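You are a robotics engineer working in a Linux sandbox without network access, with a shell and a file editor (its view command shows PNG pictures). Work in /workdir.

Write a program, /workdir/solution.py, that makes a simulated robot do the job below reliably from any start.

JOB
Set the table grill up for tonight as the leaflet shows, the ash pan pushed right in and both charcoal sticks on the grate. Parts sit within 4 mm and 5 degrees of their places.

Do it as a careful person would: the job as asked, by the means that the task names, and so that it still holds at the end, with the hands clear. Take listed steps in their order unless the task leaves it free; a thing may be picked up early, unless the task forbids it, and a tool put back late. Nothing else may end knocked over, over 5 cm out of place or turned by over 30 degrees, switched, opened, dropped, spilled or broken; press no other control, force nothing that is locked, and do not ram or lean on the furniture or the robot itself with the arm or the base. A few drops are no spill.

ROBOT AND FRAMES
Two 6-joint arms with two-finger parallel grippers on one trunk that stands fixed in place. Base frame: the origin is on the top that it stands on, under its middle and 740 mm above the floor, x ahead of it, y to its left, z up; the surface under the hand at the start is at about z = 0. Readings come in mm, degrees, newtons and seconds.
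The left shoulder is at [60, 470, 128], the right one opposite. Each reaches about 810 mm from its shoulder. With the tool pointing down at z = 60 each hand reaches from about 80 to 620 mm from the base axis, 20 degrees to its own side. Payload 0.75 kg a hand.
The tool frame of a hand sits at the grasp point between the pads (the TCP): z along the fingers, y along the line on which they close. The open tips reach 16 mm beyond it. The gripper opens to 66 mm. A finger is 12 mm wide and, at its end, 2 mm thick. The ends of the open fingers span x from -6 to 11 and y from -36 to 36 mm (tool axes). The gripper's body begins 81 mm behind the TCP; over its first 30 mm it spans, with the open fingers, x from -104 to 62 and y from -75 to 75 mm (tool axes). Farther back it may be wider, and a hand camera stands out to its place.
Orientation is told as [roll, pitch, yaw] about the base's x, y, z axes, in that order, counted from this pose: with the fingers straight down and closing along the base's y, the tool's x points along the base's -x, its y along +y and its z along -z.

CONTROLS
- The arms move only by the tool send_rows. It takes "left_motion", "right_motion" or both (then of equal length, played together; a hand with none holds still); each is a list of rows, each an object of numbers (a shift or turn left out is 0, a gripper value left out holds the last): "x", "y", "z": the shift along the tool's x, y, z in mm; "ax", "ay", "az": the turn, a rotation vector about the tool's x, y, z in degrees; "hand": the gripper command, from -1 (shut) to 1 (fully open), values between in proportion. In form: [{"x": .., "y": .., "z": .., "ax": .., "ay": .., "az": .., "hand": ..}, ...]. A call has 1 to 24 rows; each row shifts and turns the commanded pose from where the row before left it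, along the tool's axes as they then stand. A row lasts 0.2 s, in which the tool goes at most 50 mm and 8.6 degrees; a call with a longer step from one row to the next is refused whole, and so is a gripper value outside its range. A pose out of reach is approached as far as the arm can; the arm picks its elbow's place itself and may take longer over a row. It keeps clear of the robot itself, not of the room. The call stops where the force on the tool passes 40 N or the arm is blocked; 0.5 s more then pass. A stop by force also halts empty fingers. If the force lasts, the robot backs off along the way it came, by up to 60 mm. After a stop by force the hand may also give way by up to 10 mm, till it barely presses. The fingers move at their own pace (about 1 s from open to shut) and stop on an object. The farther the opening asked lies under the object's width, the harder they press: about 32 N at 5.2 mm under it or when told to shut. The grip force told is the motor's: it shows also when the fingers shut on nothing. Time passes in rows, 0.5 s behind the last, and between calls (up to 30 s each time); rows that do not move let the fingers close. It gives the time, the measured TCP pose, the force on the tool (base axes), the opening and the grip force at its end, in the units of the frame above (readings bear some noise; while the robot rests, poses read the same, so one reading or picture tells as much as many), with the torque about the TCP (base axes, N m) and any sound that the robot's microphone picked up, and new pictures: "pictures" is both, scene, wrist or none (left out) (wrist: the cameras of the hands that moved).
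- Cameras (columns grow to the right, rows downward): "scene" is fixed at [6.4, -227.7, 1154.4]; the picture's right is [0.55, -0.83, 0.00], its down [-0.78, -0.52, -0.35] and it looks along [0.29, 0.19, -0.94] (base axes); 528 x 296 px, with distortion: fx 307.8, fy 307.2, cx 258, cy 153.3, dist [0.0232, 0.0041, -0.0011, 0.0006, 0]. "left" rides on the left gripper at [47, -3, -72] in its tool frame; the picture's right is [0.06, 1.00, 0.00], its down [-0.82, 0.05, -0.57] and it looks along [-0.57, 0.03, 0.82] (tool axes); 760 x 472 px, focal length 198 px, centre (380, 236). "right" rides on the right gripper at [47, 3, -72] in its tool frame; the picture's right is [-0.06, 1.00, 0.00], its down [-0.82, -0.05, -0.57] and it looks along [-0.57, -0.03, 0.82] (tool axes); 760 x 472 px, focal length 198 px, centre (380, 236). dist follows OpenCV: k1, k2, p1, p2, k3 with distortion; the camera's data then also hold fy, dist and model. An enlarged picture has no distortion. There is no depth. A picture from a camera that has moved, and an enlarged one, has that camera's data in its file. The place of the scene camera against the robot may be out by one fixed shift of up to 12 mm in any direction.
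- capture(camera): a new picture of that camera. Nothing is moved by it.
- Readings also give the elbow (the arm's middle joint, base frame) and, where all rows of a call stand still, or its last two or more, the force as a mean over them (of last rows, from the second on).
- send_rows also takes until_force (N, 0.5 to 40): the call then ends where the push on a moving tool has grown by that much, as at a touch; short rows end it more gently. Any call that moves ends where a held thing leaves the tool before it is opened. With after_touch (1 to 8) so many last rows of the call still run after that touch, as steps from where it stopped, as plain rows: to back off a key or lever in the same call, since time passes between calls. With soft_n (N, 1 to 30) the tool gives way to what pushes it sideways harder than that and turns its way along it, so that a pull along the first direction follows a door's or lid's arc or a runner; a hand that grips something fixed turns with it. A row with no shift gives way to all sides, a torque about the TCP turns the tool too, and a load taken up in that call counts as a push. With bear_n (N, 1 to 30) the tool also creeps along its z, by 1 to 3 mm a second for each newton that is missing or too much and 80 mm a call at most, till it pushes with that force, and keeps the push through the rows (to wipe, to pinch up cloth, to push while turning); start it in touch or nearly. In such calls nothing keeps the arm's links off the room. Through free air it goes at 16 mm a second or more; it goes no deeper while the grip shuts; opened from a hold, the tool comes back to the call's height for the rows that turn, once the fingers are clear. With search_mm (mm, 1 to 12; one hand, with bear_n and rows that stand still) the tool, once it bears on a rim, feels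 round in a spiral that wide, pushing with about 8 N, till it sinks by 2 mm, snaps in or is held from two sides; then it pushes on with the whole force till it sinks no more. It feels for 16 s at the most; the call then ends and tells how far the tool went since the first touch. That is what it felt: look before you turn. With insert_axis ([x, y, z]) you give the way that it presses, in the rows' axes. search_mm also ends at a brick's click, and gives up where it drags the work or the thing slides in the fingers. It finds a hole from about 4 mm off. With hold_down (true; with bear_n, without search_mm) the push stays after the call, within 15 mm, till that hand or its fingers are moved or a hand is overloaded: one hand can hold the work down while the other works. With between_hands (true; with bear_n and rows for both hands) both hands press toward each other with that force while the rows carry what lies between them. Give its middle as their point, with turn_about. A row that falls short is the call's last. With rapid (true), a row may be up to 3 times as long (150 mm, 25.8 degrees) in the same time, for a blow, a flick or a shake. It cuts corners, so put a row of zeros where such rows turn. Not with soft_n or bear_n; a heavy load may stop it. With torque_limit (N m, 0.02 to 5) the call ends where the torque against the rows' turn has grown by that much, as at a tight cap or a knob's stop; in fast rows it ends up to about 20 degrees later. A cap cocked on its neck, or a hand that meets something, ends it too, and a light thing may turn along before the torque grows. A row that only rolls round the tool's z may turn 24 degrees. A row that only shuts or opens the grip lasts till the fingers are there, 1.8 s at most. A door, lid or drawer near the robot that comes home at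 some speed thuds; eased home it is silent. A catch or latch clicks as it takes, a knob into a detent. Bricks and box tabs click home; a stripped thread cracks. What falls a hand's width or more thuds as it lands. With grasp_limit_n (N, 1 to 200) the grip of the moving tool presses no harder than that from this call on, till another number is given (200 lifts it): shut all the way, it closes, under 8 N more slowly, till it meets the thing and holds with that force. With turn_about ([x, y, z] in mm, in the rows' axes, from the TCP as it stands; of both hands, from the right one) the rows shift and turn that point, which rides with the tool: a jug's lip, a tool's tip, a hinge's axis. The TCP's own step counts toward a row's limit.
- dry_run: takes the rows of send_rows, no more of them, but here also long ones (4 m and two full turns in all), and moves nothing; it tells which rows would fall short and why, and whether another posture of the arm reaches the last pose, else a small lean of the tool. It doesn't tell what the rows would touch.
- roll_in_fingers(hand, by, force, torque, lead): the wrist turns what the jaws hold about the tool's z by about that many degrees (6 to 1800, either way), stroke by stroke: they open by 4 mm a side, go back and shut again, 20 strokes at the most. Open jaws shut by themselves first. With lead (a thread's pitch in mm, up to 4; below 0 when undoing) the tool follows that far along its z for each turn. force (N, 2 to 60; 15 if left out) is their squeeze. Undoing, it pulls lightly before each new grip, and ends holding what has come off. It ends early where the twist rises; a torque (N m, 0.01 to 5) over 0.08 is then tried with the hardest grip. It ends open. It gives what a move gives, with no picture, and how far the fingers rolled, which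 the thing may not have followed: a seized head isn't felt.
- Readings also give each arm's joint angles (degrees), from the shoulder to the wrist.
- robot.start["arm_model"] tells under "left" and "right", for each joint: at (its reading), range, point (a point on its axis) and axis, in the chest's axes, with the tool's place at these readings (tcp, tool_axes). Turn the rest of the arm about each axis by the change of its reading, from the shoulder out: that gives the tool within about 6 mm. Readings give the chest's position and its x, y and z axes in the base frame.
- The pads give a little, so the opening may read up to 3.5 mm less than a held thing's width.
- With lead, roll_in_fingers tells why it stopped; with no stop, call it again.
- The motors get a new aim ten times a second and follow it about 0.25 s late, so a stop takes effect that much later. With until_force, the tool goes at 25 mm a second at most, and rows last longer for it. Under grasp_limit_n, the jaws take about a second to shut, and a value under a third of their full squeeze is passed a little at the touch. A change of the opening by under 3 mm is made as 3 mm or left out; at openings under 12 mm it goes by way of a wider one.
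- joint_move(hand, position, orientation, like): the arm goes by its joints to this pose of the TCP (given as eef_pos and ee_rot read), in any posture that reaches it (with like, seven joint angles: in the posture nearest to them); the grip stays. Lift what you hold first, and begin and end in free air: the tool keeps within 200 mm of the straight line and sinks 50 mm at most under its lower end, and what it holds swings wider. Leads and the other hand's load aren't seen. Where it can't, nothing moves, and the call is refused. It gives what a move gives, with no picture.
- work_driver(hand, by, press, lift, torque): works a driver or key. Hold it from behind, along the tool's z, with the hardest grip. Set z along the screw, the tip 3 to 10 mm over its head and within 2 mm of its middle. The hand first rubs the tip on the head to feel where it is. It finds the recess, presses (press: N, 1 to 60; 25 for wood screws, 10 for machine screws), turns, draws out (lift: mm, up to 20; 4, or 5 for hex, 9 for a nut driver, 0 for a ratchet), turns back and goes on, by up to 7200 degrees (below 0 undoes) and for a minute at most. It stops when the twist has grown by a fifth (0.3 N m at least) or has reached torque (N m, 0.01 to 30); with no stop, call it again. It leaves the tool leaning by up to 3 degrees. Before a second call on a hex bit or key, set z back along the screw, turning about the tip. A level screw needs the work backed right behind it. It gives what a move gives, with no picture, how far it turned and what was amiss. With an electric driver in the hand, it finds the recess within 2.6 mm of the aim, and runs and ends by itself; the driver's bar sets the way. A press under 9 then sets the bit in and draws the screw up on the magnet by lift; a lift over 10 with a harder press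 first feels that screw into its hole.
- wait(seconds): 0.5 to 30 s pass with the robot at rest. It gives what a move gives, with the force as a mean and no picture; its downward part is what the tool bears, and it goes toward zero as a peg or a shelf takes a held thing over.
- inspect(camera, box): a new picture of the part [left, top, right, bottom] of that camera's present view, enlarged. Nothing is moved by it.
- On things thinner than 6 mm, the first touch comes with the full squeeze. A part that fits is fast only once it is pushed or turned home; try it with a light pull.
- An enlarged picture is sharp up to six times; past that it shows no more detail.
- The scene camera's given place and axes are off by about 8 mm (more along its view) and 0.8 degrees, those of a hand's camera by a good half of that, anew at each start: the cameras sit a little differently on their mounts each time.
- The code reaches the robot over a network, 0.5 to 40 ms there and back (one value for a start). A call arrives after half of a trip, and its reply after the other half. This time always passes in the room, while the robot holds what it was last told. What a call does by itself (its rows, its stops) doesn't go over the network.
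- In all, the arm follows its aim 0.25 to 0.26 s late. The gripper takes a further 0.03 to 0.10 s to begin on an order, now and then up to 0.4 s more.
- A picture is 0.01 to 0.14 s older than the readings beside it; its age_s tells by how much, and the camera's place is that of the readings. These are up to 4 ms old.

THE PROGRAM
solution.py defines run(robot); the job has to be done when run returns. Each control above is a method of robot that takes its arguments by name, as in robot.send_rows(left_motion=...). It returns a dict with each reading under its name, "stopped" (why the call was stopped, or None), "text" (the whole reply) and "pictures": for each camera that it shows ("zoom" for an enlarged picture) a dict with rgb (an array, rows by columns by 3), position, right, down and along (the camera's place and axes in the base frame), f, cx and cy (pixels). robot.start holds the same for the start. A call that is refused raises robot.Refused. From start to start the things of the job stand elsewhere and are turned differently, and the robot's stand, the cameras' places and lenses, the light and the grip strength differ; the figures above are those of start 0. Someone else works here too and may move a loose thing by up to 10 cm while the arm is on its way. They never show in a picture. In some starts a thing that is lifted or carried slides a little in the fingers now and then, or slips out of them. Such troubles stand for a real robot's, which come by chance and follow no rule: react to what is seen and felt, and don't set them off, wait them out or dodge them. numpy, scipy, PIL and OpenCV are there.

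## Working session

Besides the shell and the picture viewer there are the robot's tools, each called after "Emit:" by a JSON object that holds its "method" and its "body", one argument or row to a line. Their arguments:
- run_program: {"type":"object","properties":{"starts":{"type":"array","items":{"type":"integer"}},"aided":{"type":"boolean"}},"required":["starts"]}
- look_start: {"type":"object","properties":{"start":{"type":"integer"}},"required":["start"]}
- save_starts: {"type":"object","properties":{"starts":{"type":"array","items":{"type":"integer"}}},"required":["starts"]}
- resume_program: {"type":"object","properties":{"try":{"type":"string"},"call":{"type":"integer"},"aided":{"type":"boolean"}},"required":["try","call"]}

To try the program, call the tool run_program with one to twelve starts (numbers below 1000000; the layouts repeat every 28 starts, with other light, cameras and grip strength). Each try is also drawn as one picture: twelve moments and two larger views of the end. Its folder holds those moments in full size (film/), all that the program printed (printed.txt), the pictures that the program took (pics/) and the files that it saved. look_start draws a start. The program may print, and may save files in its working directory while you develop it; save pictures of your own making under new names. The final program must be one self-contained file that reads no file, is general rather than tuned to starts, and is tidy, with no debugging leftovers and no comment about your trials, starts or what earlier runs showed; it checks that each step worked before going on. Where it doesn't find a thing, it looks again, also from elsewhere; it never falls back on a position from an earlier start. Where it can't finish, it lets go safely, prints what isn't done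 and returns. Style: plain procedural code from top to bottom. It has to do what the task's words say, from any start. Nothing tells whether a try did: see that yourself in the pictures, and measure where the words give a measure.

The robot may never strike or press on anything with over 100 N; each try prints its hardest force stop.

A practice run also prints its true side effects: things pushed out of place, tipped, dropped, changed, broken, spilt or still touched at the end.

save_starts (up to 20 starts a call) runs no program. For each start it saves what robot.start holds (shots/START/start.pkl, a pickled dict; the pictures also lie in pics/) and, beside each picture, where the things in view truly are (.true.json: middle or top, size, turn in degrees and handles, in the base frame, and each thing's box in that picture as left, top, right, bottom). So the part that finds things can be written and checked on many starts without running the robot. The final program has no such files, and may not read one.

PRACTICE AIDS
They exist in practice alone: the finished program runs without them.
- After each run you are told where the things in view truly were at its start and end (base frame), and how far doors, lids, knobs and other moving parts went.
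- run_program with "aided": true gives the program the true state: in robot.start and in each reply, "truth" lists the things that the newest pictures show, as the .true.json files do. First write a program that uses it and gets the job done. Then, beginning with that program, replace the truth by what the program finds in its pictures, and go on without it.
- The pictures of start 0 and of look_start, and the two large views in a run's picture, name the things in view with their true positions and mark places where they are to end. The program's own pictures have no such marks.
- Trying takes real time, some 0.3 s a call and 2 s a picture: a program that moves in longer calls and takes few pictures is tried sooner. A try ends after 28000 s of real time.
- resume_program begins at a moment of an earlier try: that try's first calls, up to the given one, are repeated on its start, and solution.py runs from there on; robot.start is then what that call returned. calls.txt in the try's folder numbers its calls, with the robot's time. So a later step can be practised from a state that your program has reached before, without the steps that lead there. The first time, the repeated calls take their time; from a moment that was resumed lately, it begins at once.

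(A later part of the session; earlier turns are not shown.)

```bash
cd /workdir; ls; wc -l src/*; cat mk.sh; cat src/00_head.py src/10_models.py
```

```text
__pycache__
build.sh
dev
lst.py
mk.sh
pics
runs
shots
solution.py
src
start0
  103 src/00_head.py
  206 src/10_models.py
   86 src/20_arm.py
  180 src/30_vision.py
  102 src/35_search.py
  139 src/40_room.py
  144 src/50_motion.py
  121 src/60_look.py
  110 src/70_survey.py
  179 src/75_plan.py
  117 src/77_tow.py
  119 src/78_observe.py
  191 src/80_handle.py
   86 src/85_recover.py
  122 src/90_run.py
 2005 total
#!/bin/sh
# mk.sh -> solution.py with logging; mk.sh final -> the tidy file
cd /workdir; cat src/[0-9]*.py > dev/sol.py
if [ "$1" = final ]; then grep -v '#dev$' dev/sol.py > solution.py; else cat dev/sol.py dev/harness.py > solution.py; fi
printf 'def log(*a): pass\ndef drove(*a): pass\n' >> dev/sol.py
python3 -m py_compile solution.py
"""Sets the table grill up: ash pan, fire grate, charcoal, rails, wind guard, rack.

All lengths are in mm and all angles in degrees. A pose is a 4 x 4 matrix in the base frame.
Every part has a model whose edges are fitted to the hand cameras' pictures; the hands are
guided by those fits, since the motors' readings alone are too coarse for the parts' clearances.
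"""
import contextlib
import functools
import itertools

import cv2
import numpy as np
from scipy.optimize import least_squares
from scipy.spatial import ConvexHull
from scipy.spatial.transform import Rotation

RNG = np.random.default_rng(0)


class Trouble(Exception):
    """A step did not work; the caller looks again and tries anew."""


# ---------------------------------------------------------------- poses

def pose(position=(0, 0, 0), rotation=None):
    T = np.eye(4)
    T[:3, 3] = position
    if rotation is not None:
        T[:3, :3] = rotation
    return T


def shift(x=0.0, y=0.0, z=0.0):
    return pose((x, y, z))


def turn(axis, angle):
    """A turn about the x (0), y (1) or z (2) axis."""
    c, s = np.cos(np.radians(angle)), np.sin(np.radians(angle))
    i, j = (axis + 1) % 3, (axis + 2) % 3
    T = np.eye(4)
    T[i, i], T[i, j], T[j, i], T[j, j] = c, -s, s, c
    return T


def on_table(x, y, yaw):
    return shift(x, y) @ turn(2, yaw)


def inv(T):
    return pose(-T[:3, :3].T @ T[:3, 3], T[:3, :3].T)


def apply(T, points):
    return np.asarray(points, float) @ T[:3, :3].T + T[:3, 3]


def yaw_of(T):
    return np.degrees(np.arctan2(T[1, 0], T[0, 0]))


def tilt_of(T):
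    return np.degrees(np.arccos(np.clip(T[2, 2], -1, 1)))


def flat(T):
    return on_table(T[0, 3], T[1, 3], yaw_of(T))


def wrap(angle):
    return (angle + 180) % 360 - 180


def unit(v):
    return v / np.maximum(np.linalg.norm(v, axis=-1, keepdims=True), 1e-9)


def nudge(T, step):
    """T shifted by step[:3] and turned about its own origin by step[3:] (base axes)."""
    return pose(T[:3, 3] + step[:3], Rotation.from_rotvec(step[3:], degrees=True).as_matrix() @ T[:3, :3])


def step_between(A, B):
    """The step that nudges A to B."""
    return np.r_[B[:3, 3] - A[:3, 3], Rotation.from_matrix(B[:3, :3] @ A[:3, :3].T).as_rotvec(degrees=True)]


def apart(A, B):
    """Distance and angle between two poses."""
    step = step_between(A, B)
    return np.linalg.norm(step[:3]), np.linalg.norm(step[3:])


def spread(T, shifts, turns, about=None):
    """Covariance of a step of T, for given deviations along and about the axes of the pose `about`."""
    about = pose(T[:3, 3]) if about is None else about
    J = np.zeros((6, 6))
    J[:3, :3] = J[3:, 3:] = about[:3, :3]
    J[:3, 3:] = np.radians(np.cross(about[:3, :3].T, T[:3, 3] - about[:3, 3]).T)
    return J @ np.diag(np.r_[np.ones(3) * shifts, np.ones(3) * turns] ** 2) @ J.T


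# ---------------------------------------------------------------- models of the things

CLAY, DARK, RED, STEEL, WOOD, PAPER = range(6)
TINTS = np.array([(0.3, 0.37, 0.47), (-1.1, -0.95, -0.6), (-0.45, -1.05, -1.0), (-0.05, 0.12, 0.47),
                  (0.05, 0.05, 0.05), (-0.05, 0.2, 0.65)], np.float32)   # log of each stuff's colour over the table's


def solid(corners, stuff=DARK, rounded=False):
    """A convex solid. Of a rounded one, the edges between its facets show only as its outline."""
    corners = np.array(corners, float)
    planes = []
    for plane in ConvexHull(corners).equations:
        if all(np.abs(plane - other).max() > 1e-4 for other in planes):
            planes.append(plane)
    planes = np.array(planes)
    touching = np.abs(corners @ planes[:, :3].T + planes[:, 3]) < 1e-3
    edges = []
    for a, b in itertools.combinations(range(len(planes)), 2):
        ends = corners[touching[:, a] & touching[:, b]]
        if len(ends) == 2:
            edges.append((ends[0], ends[1], planes[a, :3], planes[b, :3], rounded and planes[a, :3] @ planes[b, :3] > 0.6))
    return {"corners": corners, "planes": planes, "edges": edges, "stuff": stuff}


def corners_of(xs, ys, zs):
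    return list(itertools.product(xs, ys, zs))


def box(xs, ys, zs, stuff=DARK):
    return solid(corners_of(xs, ys, zs), stuff)


def prism(outline, axis, ends, stuff=DARK, rounded=False):
    return solid([np.insert(np.array(p, float), axis, e) for p in outline for e in ends], stuff, rounded)


def rod(middle, radius, axis, ends, stuff=STEEL, facets=12):
    a = (np.arange(facets) + 0.5) * 2 * np.pi / facets
    return prism(np.c_[np.cos(a), np.sin(a)] * radius + middle, axis, ends, stuff, True)


def stack(solids):
    """The planes of several solids as one array: solid, face, equation."""
    planes = np.zeros((len(solids), max(len(s["planes"]) for s in solids), 4), np.float32)
    planes[:, :, 3] = -1e4
    for i, s in enumerate(solids):
        planes[i, :len(s["planes"])] = s["planes"]
    return planes


def heights(planes, points):
    """How far each point lies outside each face: face, solid, point."""
    faces = planes.transpose(1, 0, 2)
    return faces[..., :3] @ points.T.astype(np.float32) + faces[..., 3:]


def hidden(planes, points, eye):
    """Which points have one of the solids between them and the eye."""
    near = heights(planes, points) + 0.05
    rate = heights(planes, eye[None]) + 0.05 - near
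    with np.errstate(divide="ignore", invalid="ignore"):
        cut = -near / np.where(np.abs(rate) < 1e-6, 1e-6, rate)
    enter = np.where(rate <= -1e-6, cut, 0.002).max(0)
    leave = np.where(rate > -1e-6, cut, 1).min(0)
    return (np.minimum(leave, 1) > np.maximum(enter, 0.002)).any(0)


def edge_samples(solids, spacing):
    """Points on those edges of a union of solids that show as a line."""
    rows = []
    for s in solids:
        for a, b, n1, n2, soft in s["edges"]:
            length = np.linalg.norm(b - a)
            count = max(round(length / spacing), int(length > 1.5))
            rows += [np.r_[a + (b - a) * (k + 0.5) / count, (b - a) / length, n1, n2, soft, s["stuff"]] for k in range(count)]
    rows = np.array(rows)
    planes, stuff = stack(solids), np.array([s["stuff"] for s in solids])
    u, v = rows[:, 6:9], np.cross(rows[:, 3:6], rows[:, 6:9])
    around = []
    for a in np.radians(np.arange(8) * 45 + 22.5):
        within = heights(planes, rows[:, :3] + 0.15 * (np.cos(a) * u + np.sin(a) * v)).max(0) < 0
        around.append(np.where(within, stuff[:, None], -1).max(0))
    around = np.array(around)
    filled = (around >= 0).sum(0)
    square = np.abs((rows[:, 6:9] * rows[:, 9:12]).sum(1)) < 0.1
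    seam = (filled == 4) & square & (np.where(around < 0, 99, around).min(0) == around.max(0))
    rows = rows[(filled < 8) & ~seam]
    return rows[np.sort(np.unique(np.round(np.c_[rows[:, :3], np.abs(rows[:, 3:6])]), axis=0, return_index=True)[1])]


def shell(solids, spacing=14):
    """Solids with points along their edges, for telling how far two things are apart."""
    points = np.vstack([np.linspace(a, b, 2 + int(np.linalg.norm(b - a) / spacing)) for s in solids for a, b, *_ in s["edges"]])
    points = points[np.unique(np.round(points / 3), axis=0, return_index=True)[1]]
    middle = (points.min(0) + points.max(0)) / 2
    return {"planes": stack(solids), "points": points, "middle": middle, "radius": np.linalg.norm(points - middle, axis=1).max()}


def model(solids, rough, spacing):
    """A thing as the cameras see it (solids) and as it is in the way (rough)."""
    return dict(shell(rough), sight=stack(solids), stuffs=np.array([s["stuff"] for s in solids]), edges=edge_samples(solids, spacing))


RIM, LEDGE, SLOT_FLOOR, NOTCH_FLOOR = 126, 59, 29, 117.3


def body_model():
    """The slot is in the -y wall, the pins stand on the +y wall."""
    rough = [box((-125, 125), (53, 75), (8, RIM), CLAY), box((-125, 125), (-75, -53), (LEDGE, RIM), CLAY),
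             box((-125, 125), (-75, 53), (8, SLOT_FLOOR), CLAY)]
    fine = [box((-45, 45), (-75.3, -75), (71.5, 106), PAPER)]
    for s in (-1, 1):
        rough += [box((53 * s, 125 * s), (-75, 53), (SLOT_FLOOR, LEDGE), CLAY),
                  box((103 * s, 125 * s), (-53, 53), (LEDGE, NOTCH_FLOOR), CLAY),
                  box((117.3 * s, 125 * s), (-53, 53), (NOTCH_FLOOR, RIM), CLAY),
                  rod((108 * s, 64), 3, 2, (RIM, RIM + 22), facets=8)]
        rough += [box((103 * s, 117.3 * s), ys, (NOTCH_FLOOR, RIM), CLAY) for ys in ((-53, -45), (-29, 29), (45, 53))]
        fine += [box((110.9 * s, 125 * s), ys, (23, 109)) for ys in ((-75.5, -75), (75, 75.5))]
        for zs in ((8, 23), (109, RIM - 0.3)):
            fine += [box((-125.5, 125.5), (75 * s, 75.5 * s), zs), box((125 * s, 125.5 * s), (-75, 75), zs)]
    return model(rough + fine, rough, 7)


def pan_model():
    """The knob is at -y; the front plate's back is at y = -45.5."""
    front = [box((-60, 60), (-48.5, -45.5), (0, 33.6), RED), box((-6.9, 6.9), (-75.5, -48.5), (5.3, 28.4))]

    def wall(low, high):
        return solid(corners_of(*low, [0]) + corners_of(*high, [22.3]), STEEL)
    tray = [box((-47, 47), (-42.6, 71.1), (0, 1), STEEL), wall(((-47.8, 47.8), (71.1, 71.9)), ((-50.3, 50.3), (73, 73.8))),
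            wall(((-47.8, 47.8), (-43.4, -42.6)), ((-50.3, 50.3), (-45.5, -44.7)))]
    tray += [wall(((47 * s, 47.8 * s), (-42.6, 71.1)), ((49.5 * s, 50.3 * s), (-44.7, 73))) for s in (-1, 1)]
    return model(front + tray, front + [box((-50, 50), (-45.5, 74), (0, 22.3))], 4)


def grate_model():
    """Bars along y, a tab in the middle, and ribs that make a bed for a stick at x = -56 and x = 56."""
    raised = [box((-3.9, 3.9), (-19.8, 19.8), (7.4, 39))] + [box((x - 3.9, x + 3.9), (-42, 42), (7.4, 15.6)) for x in (-80, -32, 32, 80)]
    bars = [box((x - 3.9, x + 3.9), (-42.4, 42.4), (0, 7.4)) for x in range(-96, 97, 16)]
    frame = [box((-99.9, 99.9), (42.4 * s, 50 * s), (0, 7.4)) for s in (-1, 1)]
    return model(raised + bars + frame, raised + [box((-100, 100), (-50, 50), (0, 8))], 7)


def stick_model():
    """A hexagonal stick along y."""
    a = np.radians(np.arange(6) * 60)
    stick = [prism(np.c_[18 * np.cos(a), 15.6 + 18 * np.sin(a)], 1, (-40, 40))]
    return model(stick, stick, 2.5)


def rail_model():
    rail = [box((-116, 116), (-7, 7), (0, 14), STEEL)]
    made = model(rail, rail, 4)
    ends = edge_samples(rail, 1.5)
    made["edges"] = np.vstack([made["edges"][np.abs(made["edges"][:, 3]) > 0.5], ends[np.abs(ends[:, 3]) < 0.5]])
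    return made


def guard_model():
    """The long wall is at +y, the sleeves stand at y = 20.5."""
    walls = [box((-123.4, 123.4), (27.2, 30), (0, 60), RED)]
    for s in (-1, 1):
        walls += [prism([(27.2, 0), (27.2, 60), (1.5, 60), (-29.3, 30.5), (-29.3, 0)], 0, (120.6 * s, 123.4 * s), RED),
                  rod((108 * s, 20.6), 6.6, 2, (0, 30))]
    return model(walls, walls, 4)


def rack_model():
    """The origin is under the middle of the grid; the handle is at -y."""
    handle = [box((-8, 8), (-125.3, -77), (8.5, 24.3), WOOD), box((-5, 5), (-77, -57.5), (14.3, 17.2), STEEL)]
    grid = [rod((x, 17), 1.5, 1, (-57, 57), facets=8) for x in range(-96, 97, 12)]
    feet = []
    for s in (-1, 1):
        grid += [box((-97.5, 97.5), (53.7 * s, 57.5 * s), (13, 16.2), STEEL), box((-97, 97), (23.5 * s, 28.6 * s), (13, 16.2), STEEL)]
        feet += [box((90 * s, 98 * s), (20 * t, 28 * t), (0, 13)) for t in (-1, 1)]
    return model(handle + grid, handle + feet + [box((-97.5, 97.5), (-57.5, 57.5), (15.5, 18.5))], 7)


def leaflet_model():
    """The sheet leans back on its stand and faces -y."""
    sheet = [prism([(-96.5, 0), (52, 265), (53, 264.5), (-95.5, 0)], 0, (-210, 210), PAPER)]
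    return model(sheet, [prism([(-96.5, 0), (52, 265), (96.5, 0)], 0, (-210, 210))], 12)


def finger_solids(side, grown=0.0):
    """One finger in the tool frame, as it stands with the jaws shut."""
    def section(xs, ys, z):
        return corners_of((xs[0] - grown, xs[1] + grown), (side * (ys[0] - 0.3 * grown), side * (ys[1] + grown)), [z])
    return [solid(section((-3, 7), (0, 2.2), 16 + grown) + section((-25, 20), (6, 23), -46)),
            solid(section((-22, 19), (6, 21), -37) + section((-25, 28), (6.5, 23), -44)
                  + section((-25, 28), (6.5, 23), -54) + section((-19, 21), (6.5, 23), -62)),
            solid(section((-19, 21), (6.5, 23), -62) + section((-19, 21), (6.5, 23), -81))]


MODELS = {"body": body_model(), "pan": pan_model(), "grate": grate_model(), "stick": stick_model(),
          "rail": rail_model(), "guard": guard_model(), "rack": rack_model(), "leaflet": leaflet_model()}
FINGERS = {side: dict(shell(finger_solids(side), 10), sight=stack(finger_solids(side, 1.2))) for side in (-1, 1)}
PALM = shell([box((-30, 26), (-75, 75), (-104, -81)), box((26, 62), (-12, 12), (-90, -68)),
              box((-32, 28), (-28, 28), (-225, -104)), box((-108, -32), (-23, 23), (-135, -94))], 22)
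UPPER_LINK = shell([box((-25, 25), (-35, 35), (90, 270)), box((-25, 85), (-38, 38), (270, 335))], 45)
FORE_LINK = shell([box((-28, 28), (-35, 35), (0, 300))], 35)
ARM_BASE = shell([rod((0, 0), 128, 2, (0, 70)), rod((0, 0), 105, 2, (70, 120)), rod((0, 0), 70, 2, (120, 170)),
                  box((-210, 0), (-45, 45), (0, 70))], 40)
STAND = shell([rod((0, 0), 50, 2, (0, 110), facets=8), solid(corners_of((-28, 28), (-28, 28), [100]) + corners_of((-250, 10), (-45, 45), [900]))], 45)
```

```bash
cd /workdir; cat src/20_arm.py src/30_vision.py
```

```text
# ---------------------------------------------------------------- the arms' geometry

HANDS = ("left", "right")
SIDE = {"left": 1, "right": -1}
OTHER = {"left": "right", "right": "left"}
DOWN = pose(rotation=np.diag([-1.0, 1.0, -1.0]))
LOWEST = np.array([-110, -85, 19, -130, 12, -170])
HIGHEST = np.array([140, 67, 168, 130, 123, 170])
UPPER_ARM, ELBOW_OFFSET, FOREARM, HAND_LENGTH = 300.0, 59.55, 300.0, 199.8
HEAVINESS = {"pan": 0.05, "grate": 0.45, "stick": 0.08, "rail": 0.12, "guard": 0.15, "rack": 0.12}   # what a load adds to the arm's sag


def kind_of(name):
    return name.split()[0]


def heaviness(name):
    return HEAVINESS[kind_of(name)] if name else 0.0


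def lowest_with(load):
    """The joints' lower limits under a load: on a nearly straight arm, its friction would read as a force that stops it."""
    return LOWEST + (0, 0, 30 * heaviness(load), 0, 0, 0)


def shoulder(hand):
    return np.array([60.0, 470.0 * SIDE[hand], 128.0])


def joint_frames(hand, q):
    """The frames behind the six joints, and the tool's."""
    s = -SIDE[hand]
    links = [pose(shoulder(hand)) @ turn(2, s * q[0]), turn(1, q[1]), shift(ELBOW_OFFSET, 0, UPPER_ARM) @ turn(1, q[2]),
             shift(z=FOREARM) @ turn(2, s * q[3]), turn(1, q[4]), turn(2, s * q[5]), shift(z=HAND_LENGTH)]
    return list(itertools.accumulate(links, np.matmul))


def tool_at(hand, q):
    return joint_frames(hand, q)[-1]


def jacobian(hand, q):
    """The step of the tool for one degree of each joint."""
    frames, s = joint_frames(hand, q), -SIDE[hand]
    axes = np.array([F[:3, 1] if k in (1, 2, 4) else s * F[:3, 2] for k, F in enumerate(frames[:6])])
    return np.c_[np.radians(np.cross(axes, [frames[6][:3, 3] - F[:3, 3] for F in frames[:6]])), axes].T


def postures(hand, T):
    """The joint angles for an array of tool poses, and which of them are within reach."""
    s = -SIDE[hand]
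    x, y, z = np.moveaxis(T[..., :3, 3] - HAND_LENGTH * T[..., :3, 2] - shoulder(hand), -1, 0)
    upper, offset = np.hypot(UPPER_ARM, ELBOW_OFFSET), np.arctan2(ELBOW_OFFSET, UPPER_ARM)
    bend = np.arccos(np.clip((x * x + y * y + z * z - upper ** 2 - FOREARM ** 2) / (2 * upper * FOREARM), -1, 1))
    waist, elbow = np.arctan2(y, x), bend + offset
    lift = np.arctan2(np.hypot(x, y), z) - offset - np.arctan2(FOREARM * np.sin(bend), upper + FOREARM * np.cos(bend))
    cw, sw, cp, sp = (f(a)[..., None] for a in (waist, lift + elbow) for f in (np.cos, np.sin))
    outward, across = cw * T[..., 0, :3] + sw * T[..., 1, :3], cw * T[..., 1, :3] - sw * T[..., 0, :3]
    under, along = cp * outward - sp * T[..., 2, :3], sp * outward + cp * T[..., 2, :3]
    q = np.degrees(np.stack([s * waist, lift, elbow, s * np.arctan2(across[..., 2], under[..., 2]),
                             np.arccos(np.clip(along[..., 2], -1, 1)), s * np.arctan2(along[..., 1], -along[..., 0])], -1))
    return q, ((q >= LOWEST) & (q <= HIGHEST)).all(-1)


def posture(hand, T):
    """The joint angles that put the tool at T, or None if it is out of reach."""
    q, reached = postures(hand, T)
    return q if reached else None


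def strain(hand, ways, load=None):
    """How near the joints come to their limits along each way of tool poses; infinite if too near."""
    q = postures(hand, ways)[0]
    slack = (np.minimum(q - lowest_with(load), HIGHEST - q) / (10, 8, 6, 10, 3, 10)).min((-1, -2))
    smooth = np.abs(q - q[..., :1, :]).max((-1, -2)) < 120
    return np.where((slack > 1) & smooth, 3 / np.maximum(slack, 1) ** 2, np.inf)


def camera_mount(hand):
    """The nominal pose of a hand's camera in its tool frame."""
    s = SIDE[hand]
    right, down = unit(np.array([0.0597 * s, 0.9982, 0])), np.array([-0.817, 0.0487 * s, -0.5745])
    along = unit(np.cross(right, down))
    return pose((47.5, -2.85 * s, -71.6), np.c_[right, np.cross(along, right), along])


# ---------------------------------------------------------------- fitting models to pictures

def new_view(picture, camera, screens=()):
    """A picture with its camera's pose and the (planes, pose) pairs that hide things from it."""
    return {"image": cv2.GaussianBlur(picture["rgb"].astype(np.float32), (0, 0), 0.8), "f": picture["f"],
            "centre": np.array([picture["cx"], picture["cy"]]) - 0.5, "camera": camera, "screens": list(screens), "kept": {}}


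def project(view, points):
    """Pixels of points that are given in the camera's frame."""
    return points[..., :2] / np.maximum(points[..., 2:], 1.0) * view["f"] + view["centre"]


def sample(image, pixels):
    pixels = pixels.astype(np.float32)
    return cv2.remap(image, pixels[..., 0], pixels[..., 1], cv2.INTER_LINEAR, borderMode=cv2.BORDER_REPLICATE)


def in_frame(view, points, border=3):
    size = np.array(view["image"].shape[1::-1])
    pixels = project(view, points)
    return (points[..., 2] > 10) & (pixels > border).all(-1) & (pixels < size - 1 - border).all(-1)


def in_sight(view, thing, T, points, candidates):
    """Which of the candidate points of a thing at T are in the picture, with nothing before them."""
    seen = candidates & in_frame(view, apply(inv(view["camera"]) @ T, points))
    for planes, place in [(thing["sight"], T)] + view["screens"]:
        if seen.any():
            seen[seen] = ~hidden(planes, apply(inv(place) @ T, points[seen]), apply(inv(place), view["camera"][:3, 3]))
    return seen


def facing_edges(view, thing, T):
    edges = thing["edges"]
    to_eye = apply(inv(T), view["camera"][:3, 3]) - edges[:, :3]
    first, second = (to_eye * edges[:, 6:9]).sum(1) > 0, (to_eye * edges[:, 9:12]).sum(1) > 0
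    return np.where(edges[:, 12] > 0, first != second, first | second)


def visible_edges(view, thing, T):
    return thing["edges"][in_sight(view, thing, T, thing["edges"][:, :3], facing_edges(view, thing, T))]


def edge_lines(view, T, edges):
    """Pixel and normal of each edge sample, and how a step of T moves it along that normal."""
    camera = view["camera"]
    points = apply(inv(camera) @ T, edges[:, :3])
    pixels = project(view, points)
    tangent = unit(project(view, apply(inv(camera) @ T, edges[:, :3] + 0.1 * edges[:, 3:6])) - pixels)
    normal = np.c_[-tangent[:, 1], tangent[:, 0]]
    slope = np.c_[normal, -(normal * points[:, :2]).sum(1) / points[:, 2]] * view["f"] / points[:, 2:] @ camera[:3, :3].T
    return pixels, normal, np.c_[slope, np.radians(np.cross(edges[:, :3] @ T[:3, :3].T, slope))]


def nearest_edges(view, pixels, normal, reach):
    """Offset along each normal to the likeliest line in the picture, and that line's weight."""
    steps = np.arange(-np.ceil(reach) - 1, np.ceil(reach) + 1.1, 0.5)
    across = pixels[:, None] + steps[:, None] * normal[:, None]
    along = np.c_[-normal[:, 1], normal[:, 0]][:, None]
    profile = sum(sample(view["image"], across + k * along) for k in (-1.5, 0, 1.5)) / 3
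    change = np.linalg.norm(profile[:, 2:] - profile[:, :-2], axis=2)
    before, here, after, steps = change[:, :-2], change[:, 1:-1], change[:, 2:], steps[2:-2]
    merit = ((here >= before) & (here > after) & (here > 3.5)) * np.sqrt(np.minimum(here, 40)) * np.exp(-0.5 * (steps / (0.6 * reach)) ** 2)
    best = np.arange(len(pixels)), merit.argmax(1)
    a, b, c = before[best], here[best], after[best]
    offset = steps[best[1]] + 0.5 * np.clip(0.5 * (a - c) / np.minimum(a - 2 * b + c, -1e-6), -0.5, 0.5)
    return offset, np.where(merit[best] > 0, np.minimum(b / 14, 1), 0)


def refine(thing, views, T, prior, covariance, reaches=(5, 4, 3, 2, 2)):
    """Pulls the model's edges onto the pictures' lines. Gives the pose, its covariance, the number of visible
    edge samples, the share of them that found a line ("match"), and that share at the thing's worst end."""
    stiffness = np.linalg.inv(covariance)
    for n, reach in enumerate(reaches):
        if n % 2 == 0:
            shown = [(view, edges) for view in views for edges in [visible_edges(view, thing, T)] if len(edges)]
        if not shown:
            return {"pose": T, "covariance": covariance, "match": 0.0, "worst": 0.0, "count": 0}
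        found = []
        for view, edges in shown:
            pixels, normal, slope = edge_lines(view, T, edges)
            found.append(np.c_[slope, np.transpose(nearest_edges(view, pixels, normal, reach))])
        found = np.vstack(found)
        slope, offset, weight = found[:, :6], found[:, 6], found[:, 7]
        step = np.zeros(6)
        for k in range(6):
            robust = 0.5 * weight / (1 + ((offset - slope @ step) / max(0.7, 0.6 * reach * 0.7 ** k)) ** 2) ** 2
            information = slope.T @ (slope * robust[:, None]) + stiffness
            step = np.linalg.solve(information, slope.T @ (robust * offset) + stiffness @ step_between(T, prior))
        T = nudge(T, step)
    hits = np.minimum(2 * weight, 1) * np.exp(-0.5 * (offset - slope @ step) ** 2)
    low, high = thing["edges"][:, :2].min(0), thing["edges"][:, :2].max(0)
    where = (np.vstack([edges[:, :2] for _, edges in shown]) - low) / (high - low)
    worst = min([hits[end].mean() for end in np.hstack([where < 0.15, where > 0.85]).T if end.sum() >= 12], default=hits.mean())
    return {"pose": T, "covariance": np.linalg.inv(information), "match": hits.mean(), "worst": worst, "count": len(hits)}


def line_distances(view):
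    """For eight directions, each pixel's distance from the nearest line that runs that way, in sixths of a pixel."""
    if "distances" not in view["kept"]:
        dx, dy = cv2.Sobel(view["image"], -1, 1, 0) / 8, cv2.Sobel(view["image"], -1, 0, 1) / 8
        xx, xy, yy = (cv2.GaussianBlur((a * b).sum(2), (0, 0), 0.7) for a, b in ((dx, dx), (dx, dy), (dy, dy)))
        angle, strength = 0.5 * np.arctan2(2 * xy, xx - yy), np.sqrt(np.hypot(2 * xy, xx - yy))
        lines = cv2.Canny((40 * strength * np.cos(angle)).astype(np.int16), (40 * strength * np.sin(angle)).astype(np.int16),
                          40 * 4, 40 * 7, L2gradient=True) > 0
        view["kept"]["distances"] = np.array([cv2.convertScaleAbs(cv2.distanceTransform(
            (~(lines & (np.cos(2 * angle - k * np.pi / 4) > 0.75))).astype(np.uint8), cv2.DIST_L2, 3).clip(0, 40), alpha=6) for k in range(8)])
    return view["kept"]["distances"]


def overlap(view, rotations, positions, edges, blur):
    """For many poses at once, how well each edge sample lies on a line of its own direction."""
    to_camera = inv(view["camera"])
    rotations = (to_camera[:3, :3] @ rotations).transpose(0, 2, 1).astype(np.float32)
    points = edges[:, :3].astype(np.float32) @ rotations + apply(to_camera, positions)[:, None].astype(np.float32)
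    ways = edges[:, 3:6].astype(np.float32) @ rotations
    tangent = ways[..., :2] * points[..., 2:] - points[..., :2] * ways[..., 2:]
    way = np.round(np.arctan2(tangent[..., 0], -tangent[..., 1]) * 8 / np.pi).astype(int) % 8
    inside = in_frame(view, points)
    pixels = np.round(project(view, points) * inside[..., None]).astype(int)
    return np.where(inside, np.exp(-0.5 * (line_distances(view)[way, pixels[..., 1], pixels[..., 0]] / (6 * blur)) ** 2), 0.3)


def locate(thing, views, prior, covariance):
    """Finds a thing whose pose is only roughly known: tries many poses, then refines the best ones."""
    fits = [refine(thing, views, prior, prior, covariance)]
    shown = [(view, edges[RNG.permutation(len(edges))[:160 // len(views)]])
             for view in views for edges in [visible_edges(view, thing, prior)] if len(edges) > 5]
    if not shown:
        return fits[0]
    root = np.linalg.cholesky(covariance)
    draws, scatter = RNG.normal(size=(1500, 6)) * 1.3, 0.4
    for blur in (7, 5, 3.5, 2.5):
        steps = draws @ root.T
        rotations = Rotation.from_rotvec(steps[:, 3:], degrees=True).as_matrix() @ prior[:3, :3]
        merit = np.hstack([overlap(view, rotations, prior[:3, 3] + steps[:, :3], edges, blur) for view, edges in shown]).mean(1)
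        best = draws[np.argsort(0.002 * (draws ** 2).sum(1) - merit)[:50]]
        draws = np.vstack([best, np.repeat(best, 16, 0) + scatter * RNG.normal(size=(800, 6))])
        scatter *= 0.6
    tried = []
    for draw in best:
        if len(tried) < 3 and all(np.linalg.norm(draw - other) > 0.8 for other in tried):
            tried.append(draw)
            fits.append(refine(thing, views, nudge(prior, root @ draw), prior, covariance))
    return max(fits, key=lambda fit: fit["match"] * min(1, fit["count"] / 30)
               - 0.002 * np.sum(np.linalg.solve(root, step_between(prior, fit["pose"])) ** 2))


def fingertip_model(width):
    """The outlines of the open fingers' ends, as their own camera sees them."""
    lines = (((8.13, 2.41, 15.43), (17.43, 22.89, -31.23), 0.04, 0.7, 24), ((6.76, -0.13, 16.08), (-2.95, -0.24, 15.64), 0.2, 0.8, 10),
             ((-1.93, -0.1, 14.93), (-25.69, 6.58, -49.48), 0.04, 0.9, 28))
    rows = []
    for side in (-1, 1):
        for a, b, first, last, count in lines:
            a, b = ((np.array(p) + (0, width / 2, 0)) * (1, side, 1) for p in (a, b))
            rows += [np.r_[a + t * (b - a), unit(b - a), 0, 0, -1, 0, 0, -1, 0, DARK] for t in np.linspace(first, last, count)]
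    return {"edges": np.array(rows), "sight": stack([box((0, 1), (0, 1), (900, 901))])}


def fit_mount(hand, views):
    """Where a hand's camera truly sits in the tool frame, from where its pictures show the open fingers' tips."""
    nominal = camera_mount(hand)
    fit = locate(fingertip_model(views[0]["widths"][hand]), [dict(view, camera=nominal, screens=[]) for view in views],
                 np.eye(4), spread(np.eye(4), 4.5, 0.3, nominal))
    return inv(fit["pose"]) @ nominal


def vagueness(view, thing, T):
    """How far a fit from this view would leave a thing's ends in doubt; their height counts less."""
    slope = edge_lines(view, T, visible_edges(view, thing, T))[2]
    variances = np.diag(np.linalg.inv(slope.T @ slope + 0.01 * np.eye(6)))
    return np.sqrt(variances @ np.array([1, 1, 0.2, 0.5, 0.5, 4]))


def finger_screens(tool, width):
    return [(FINGERS[side]["sight"], tool @ shift(y=side * width / 2)) for side in (-1, 1)]
```

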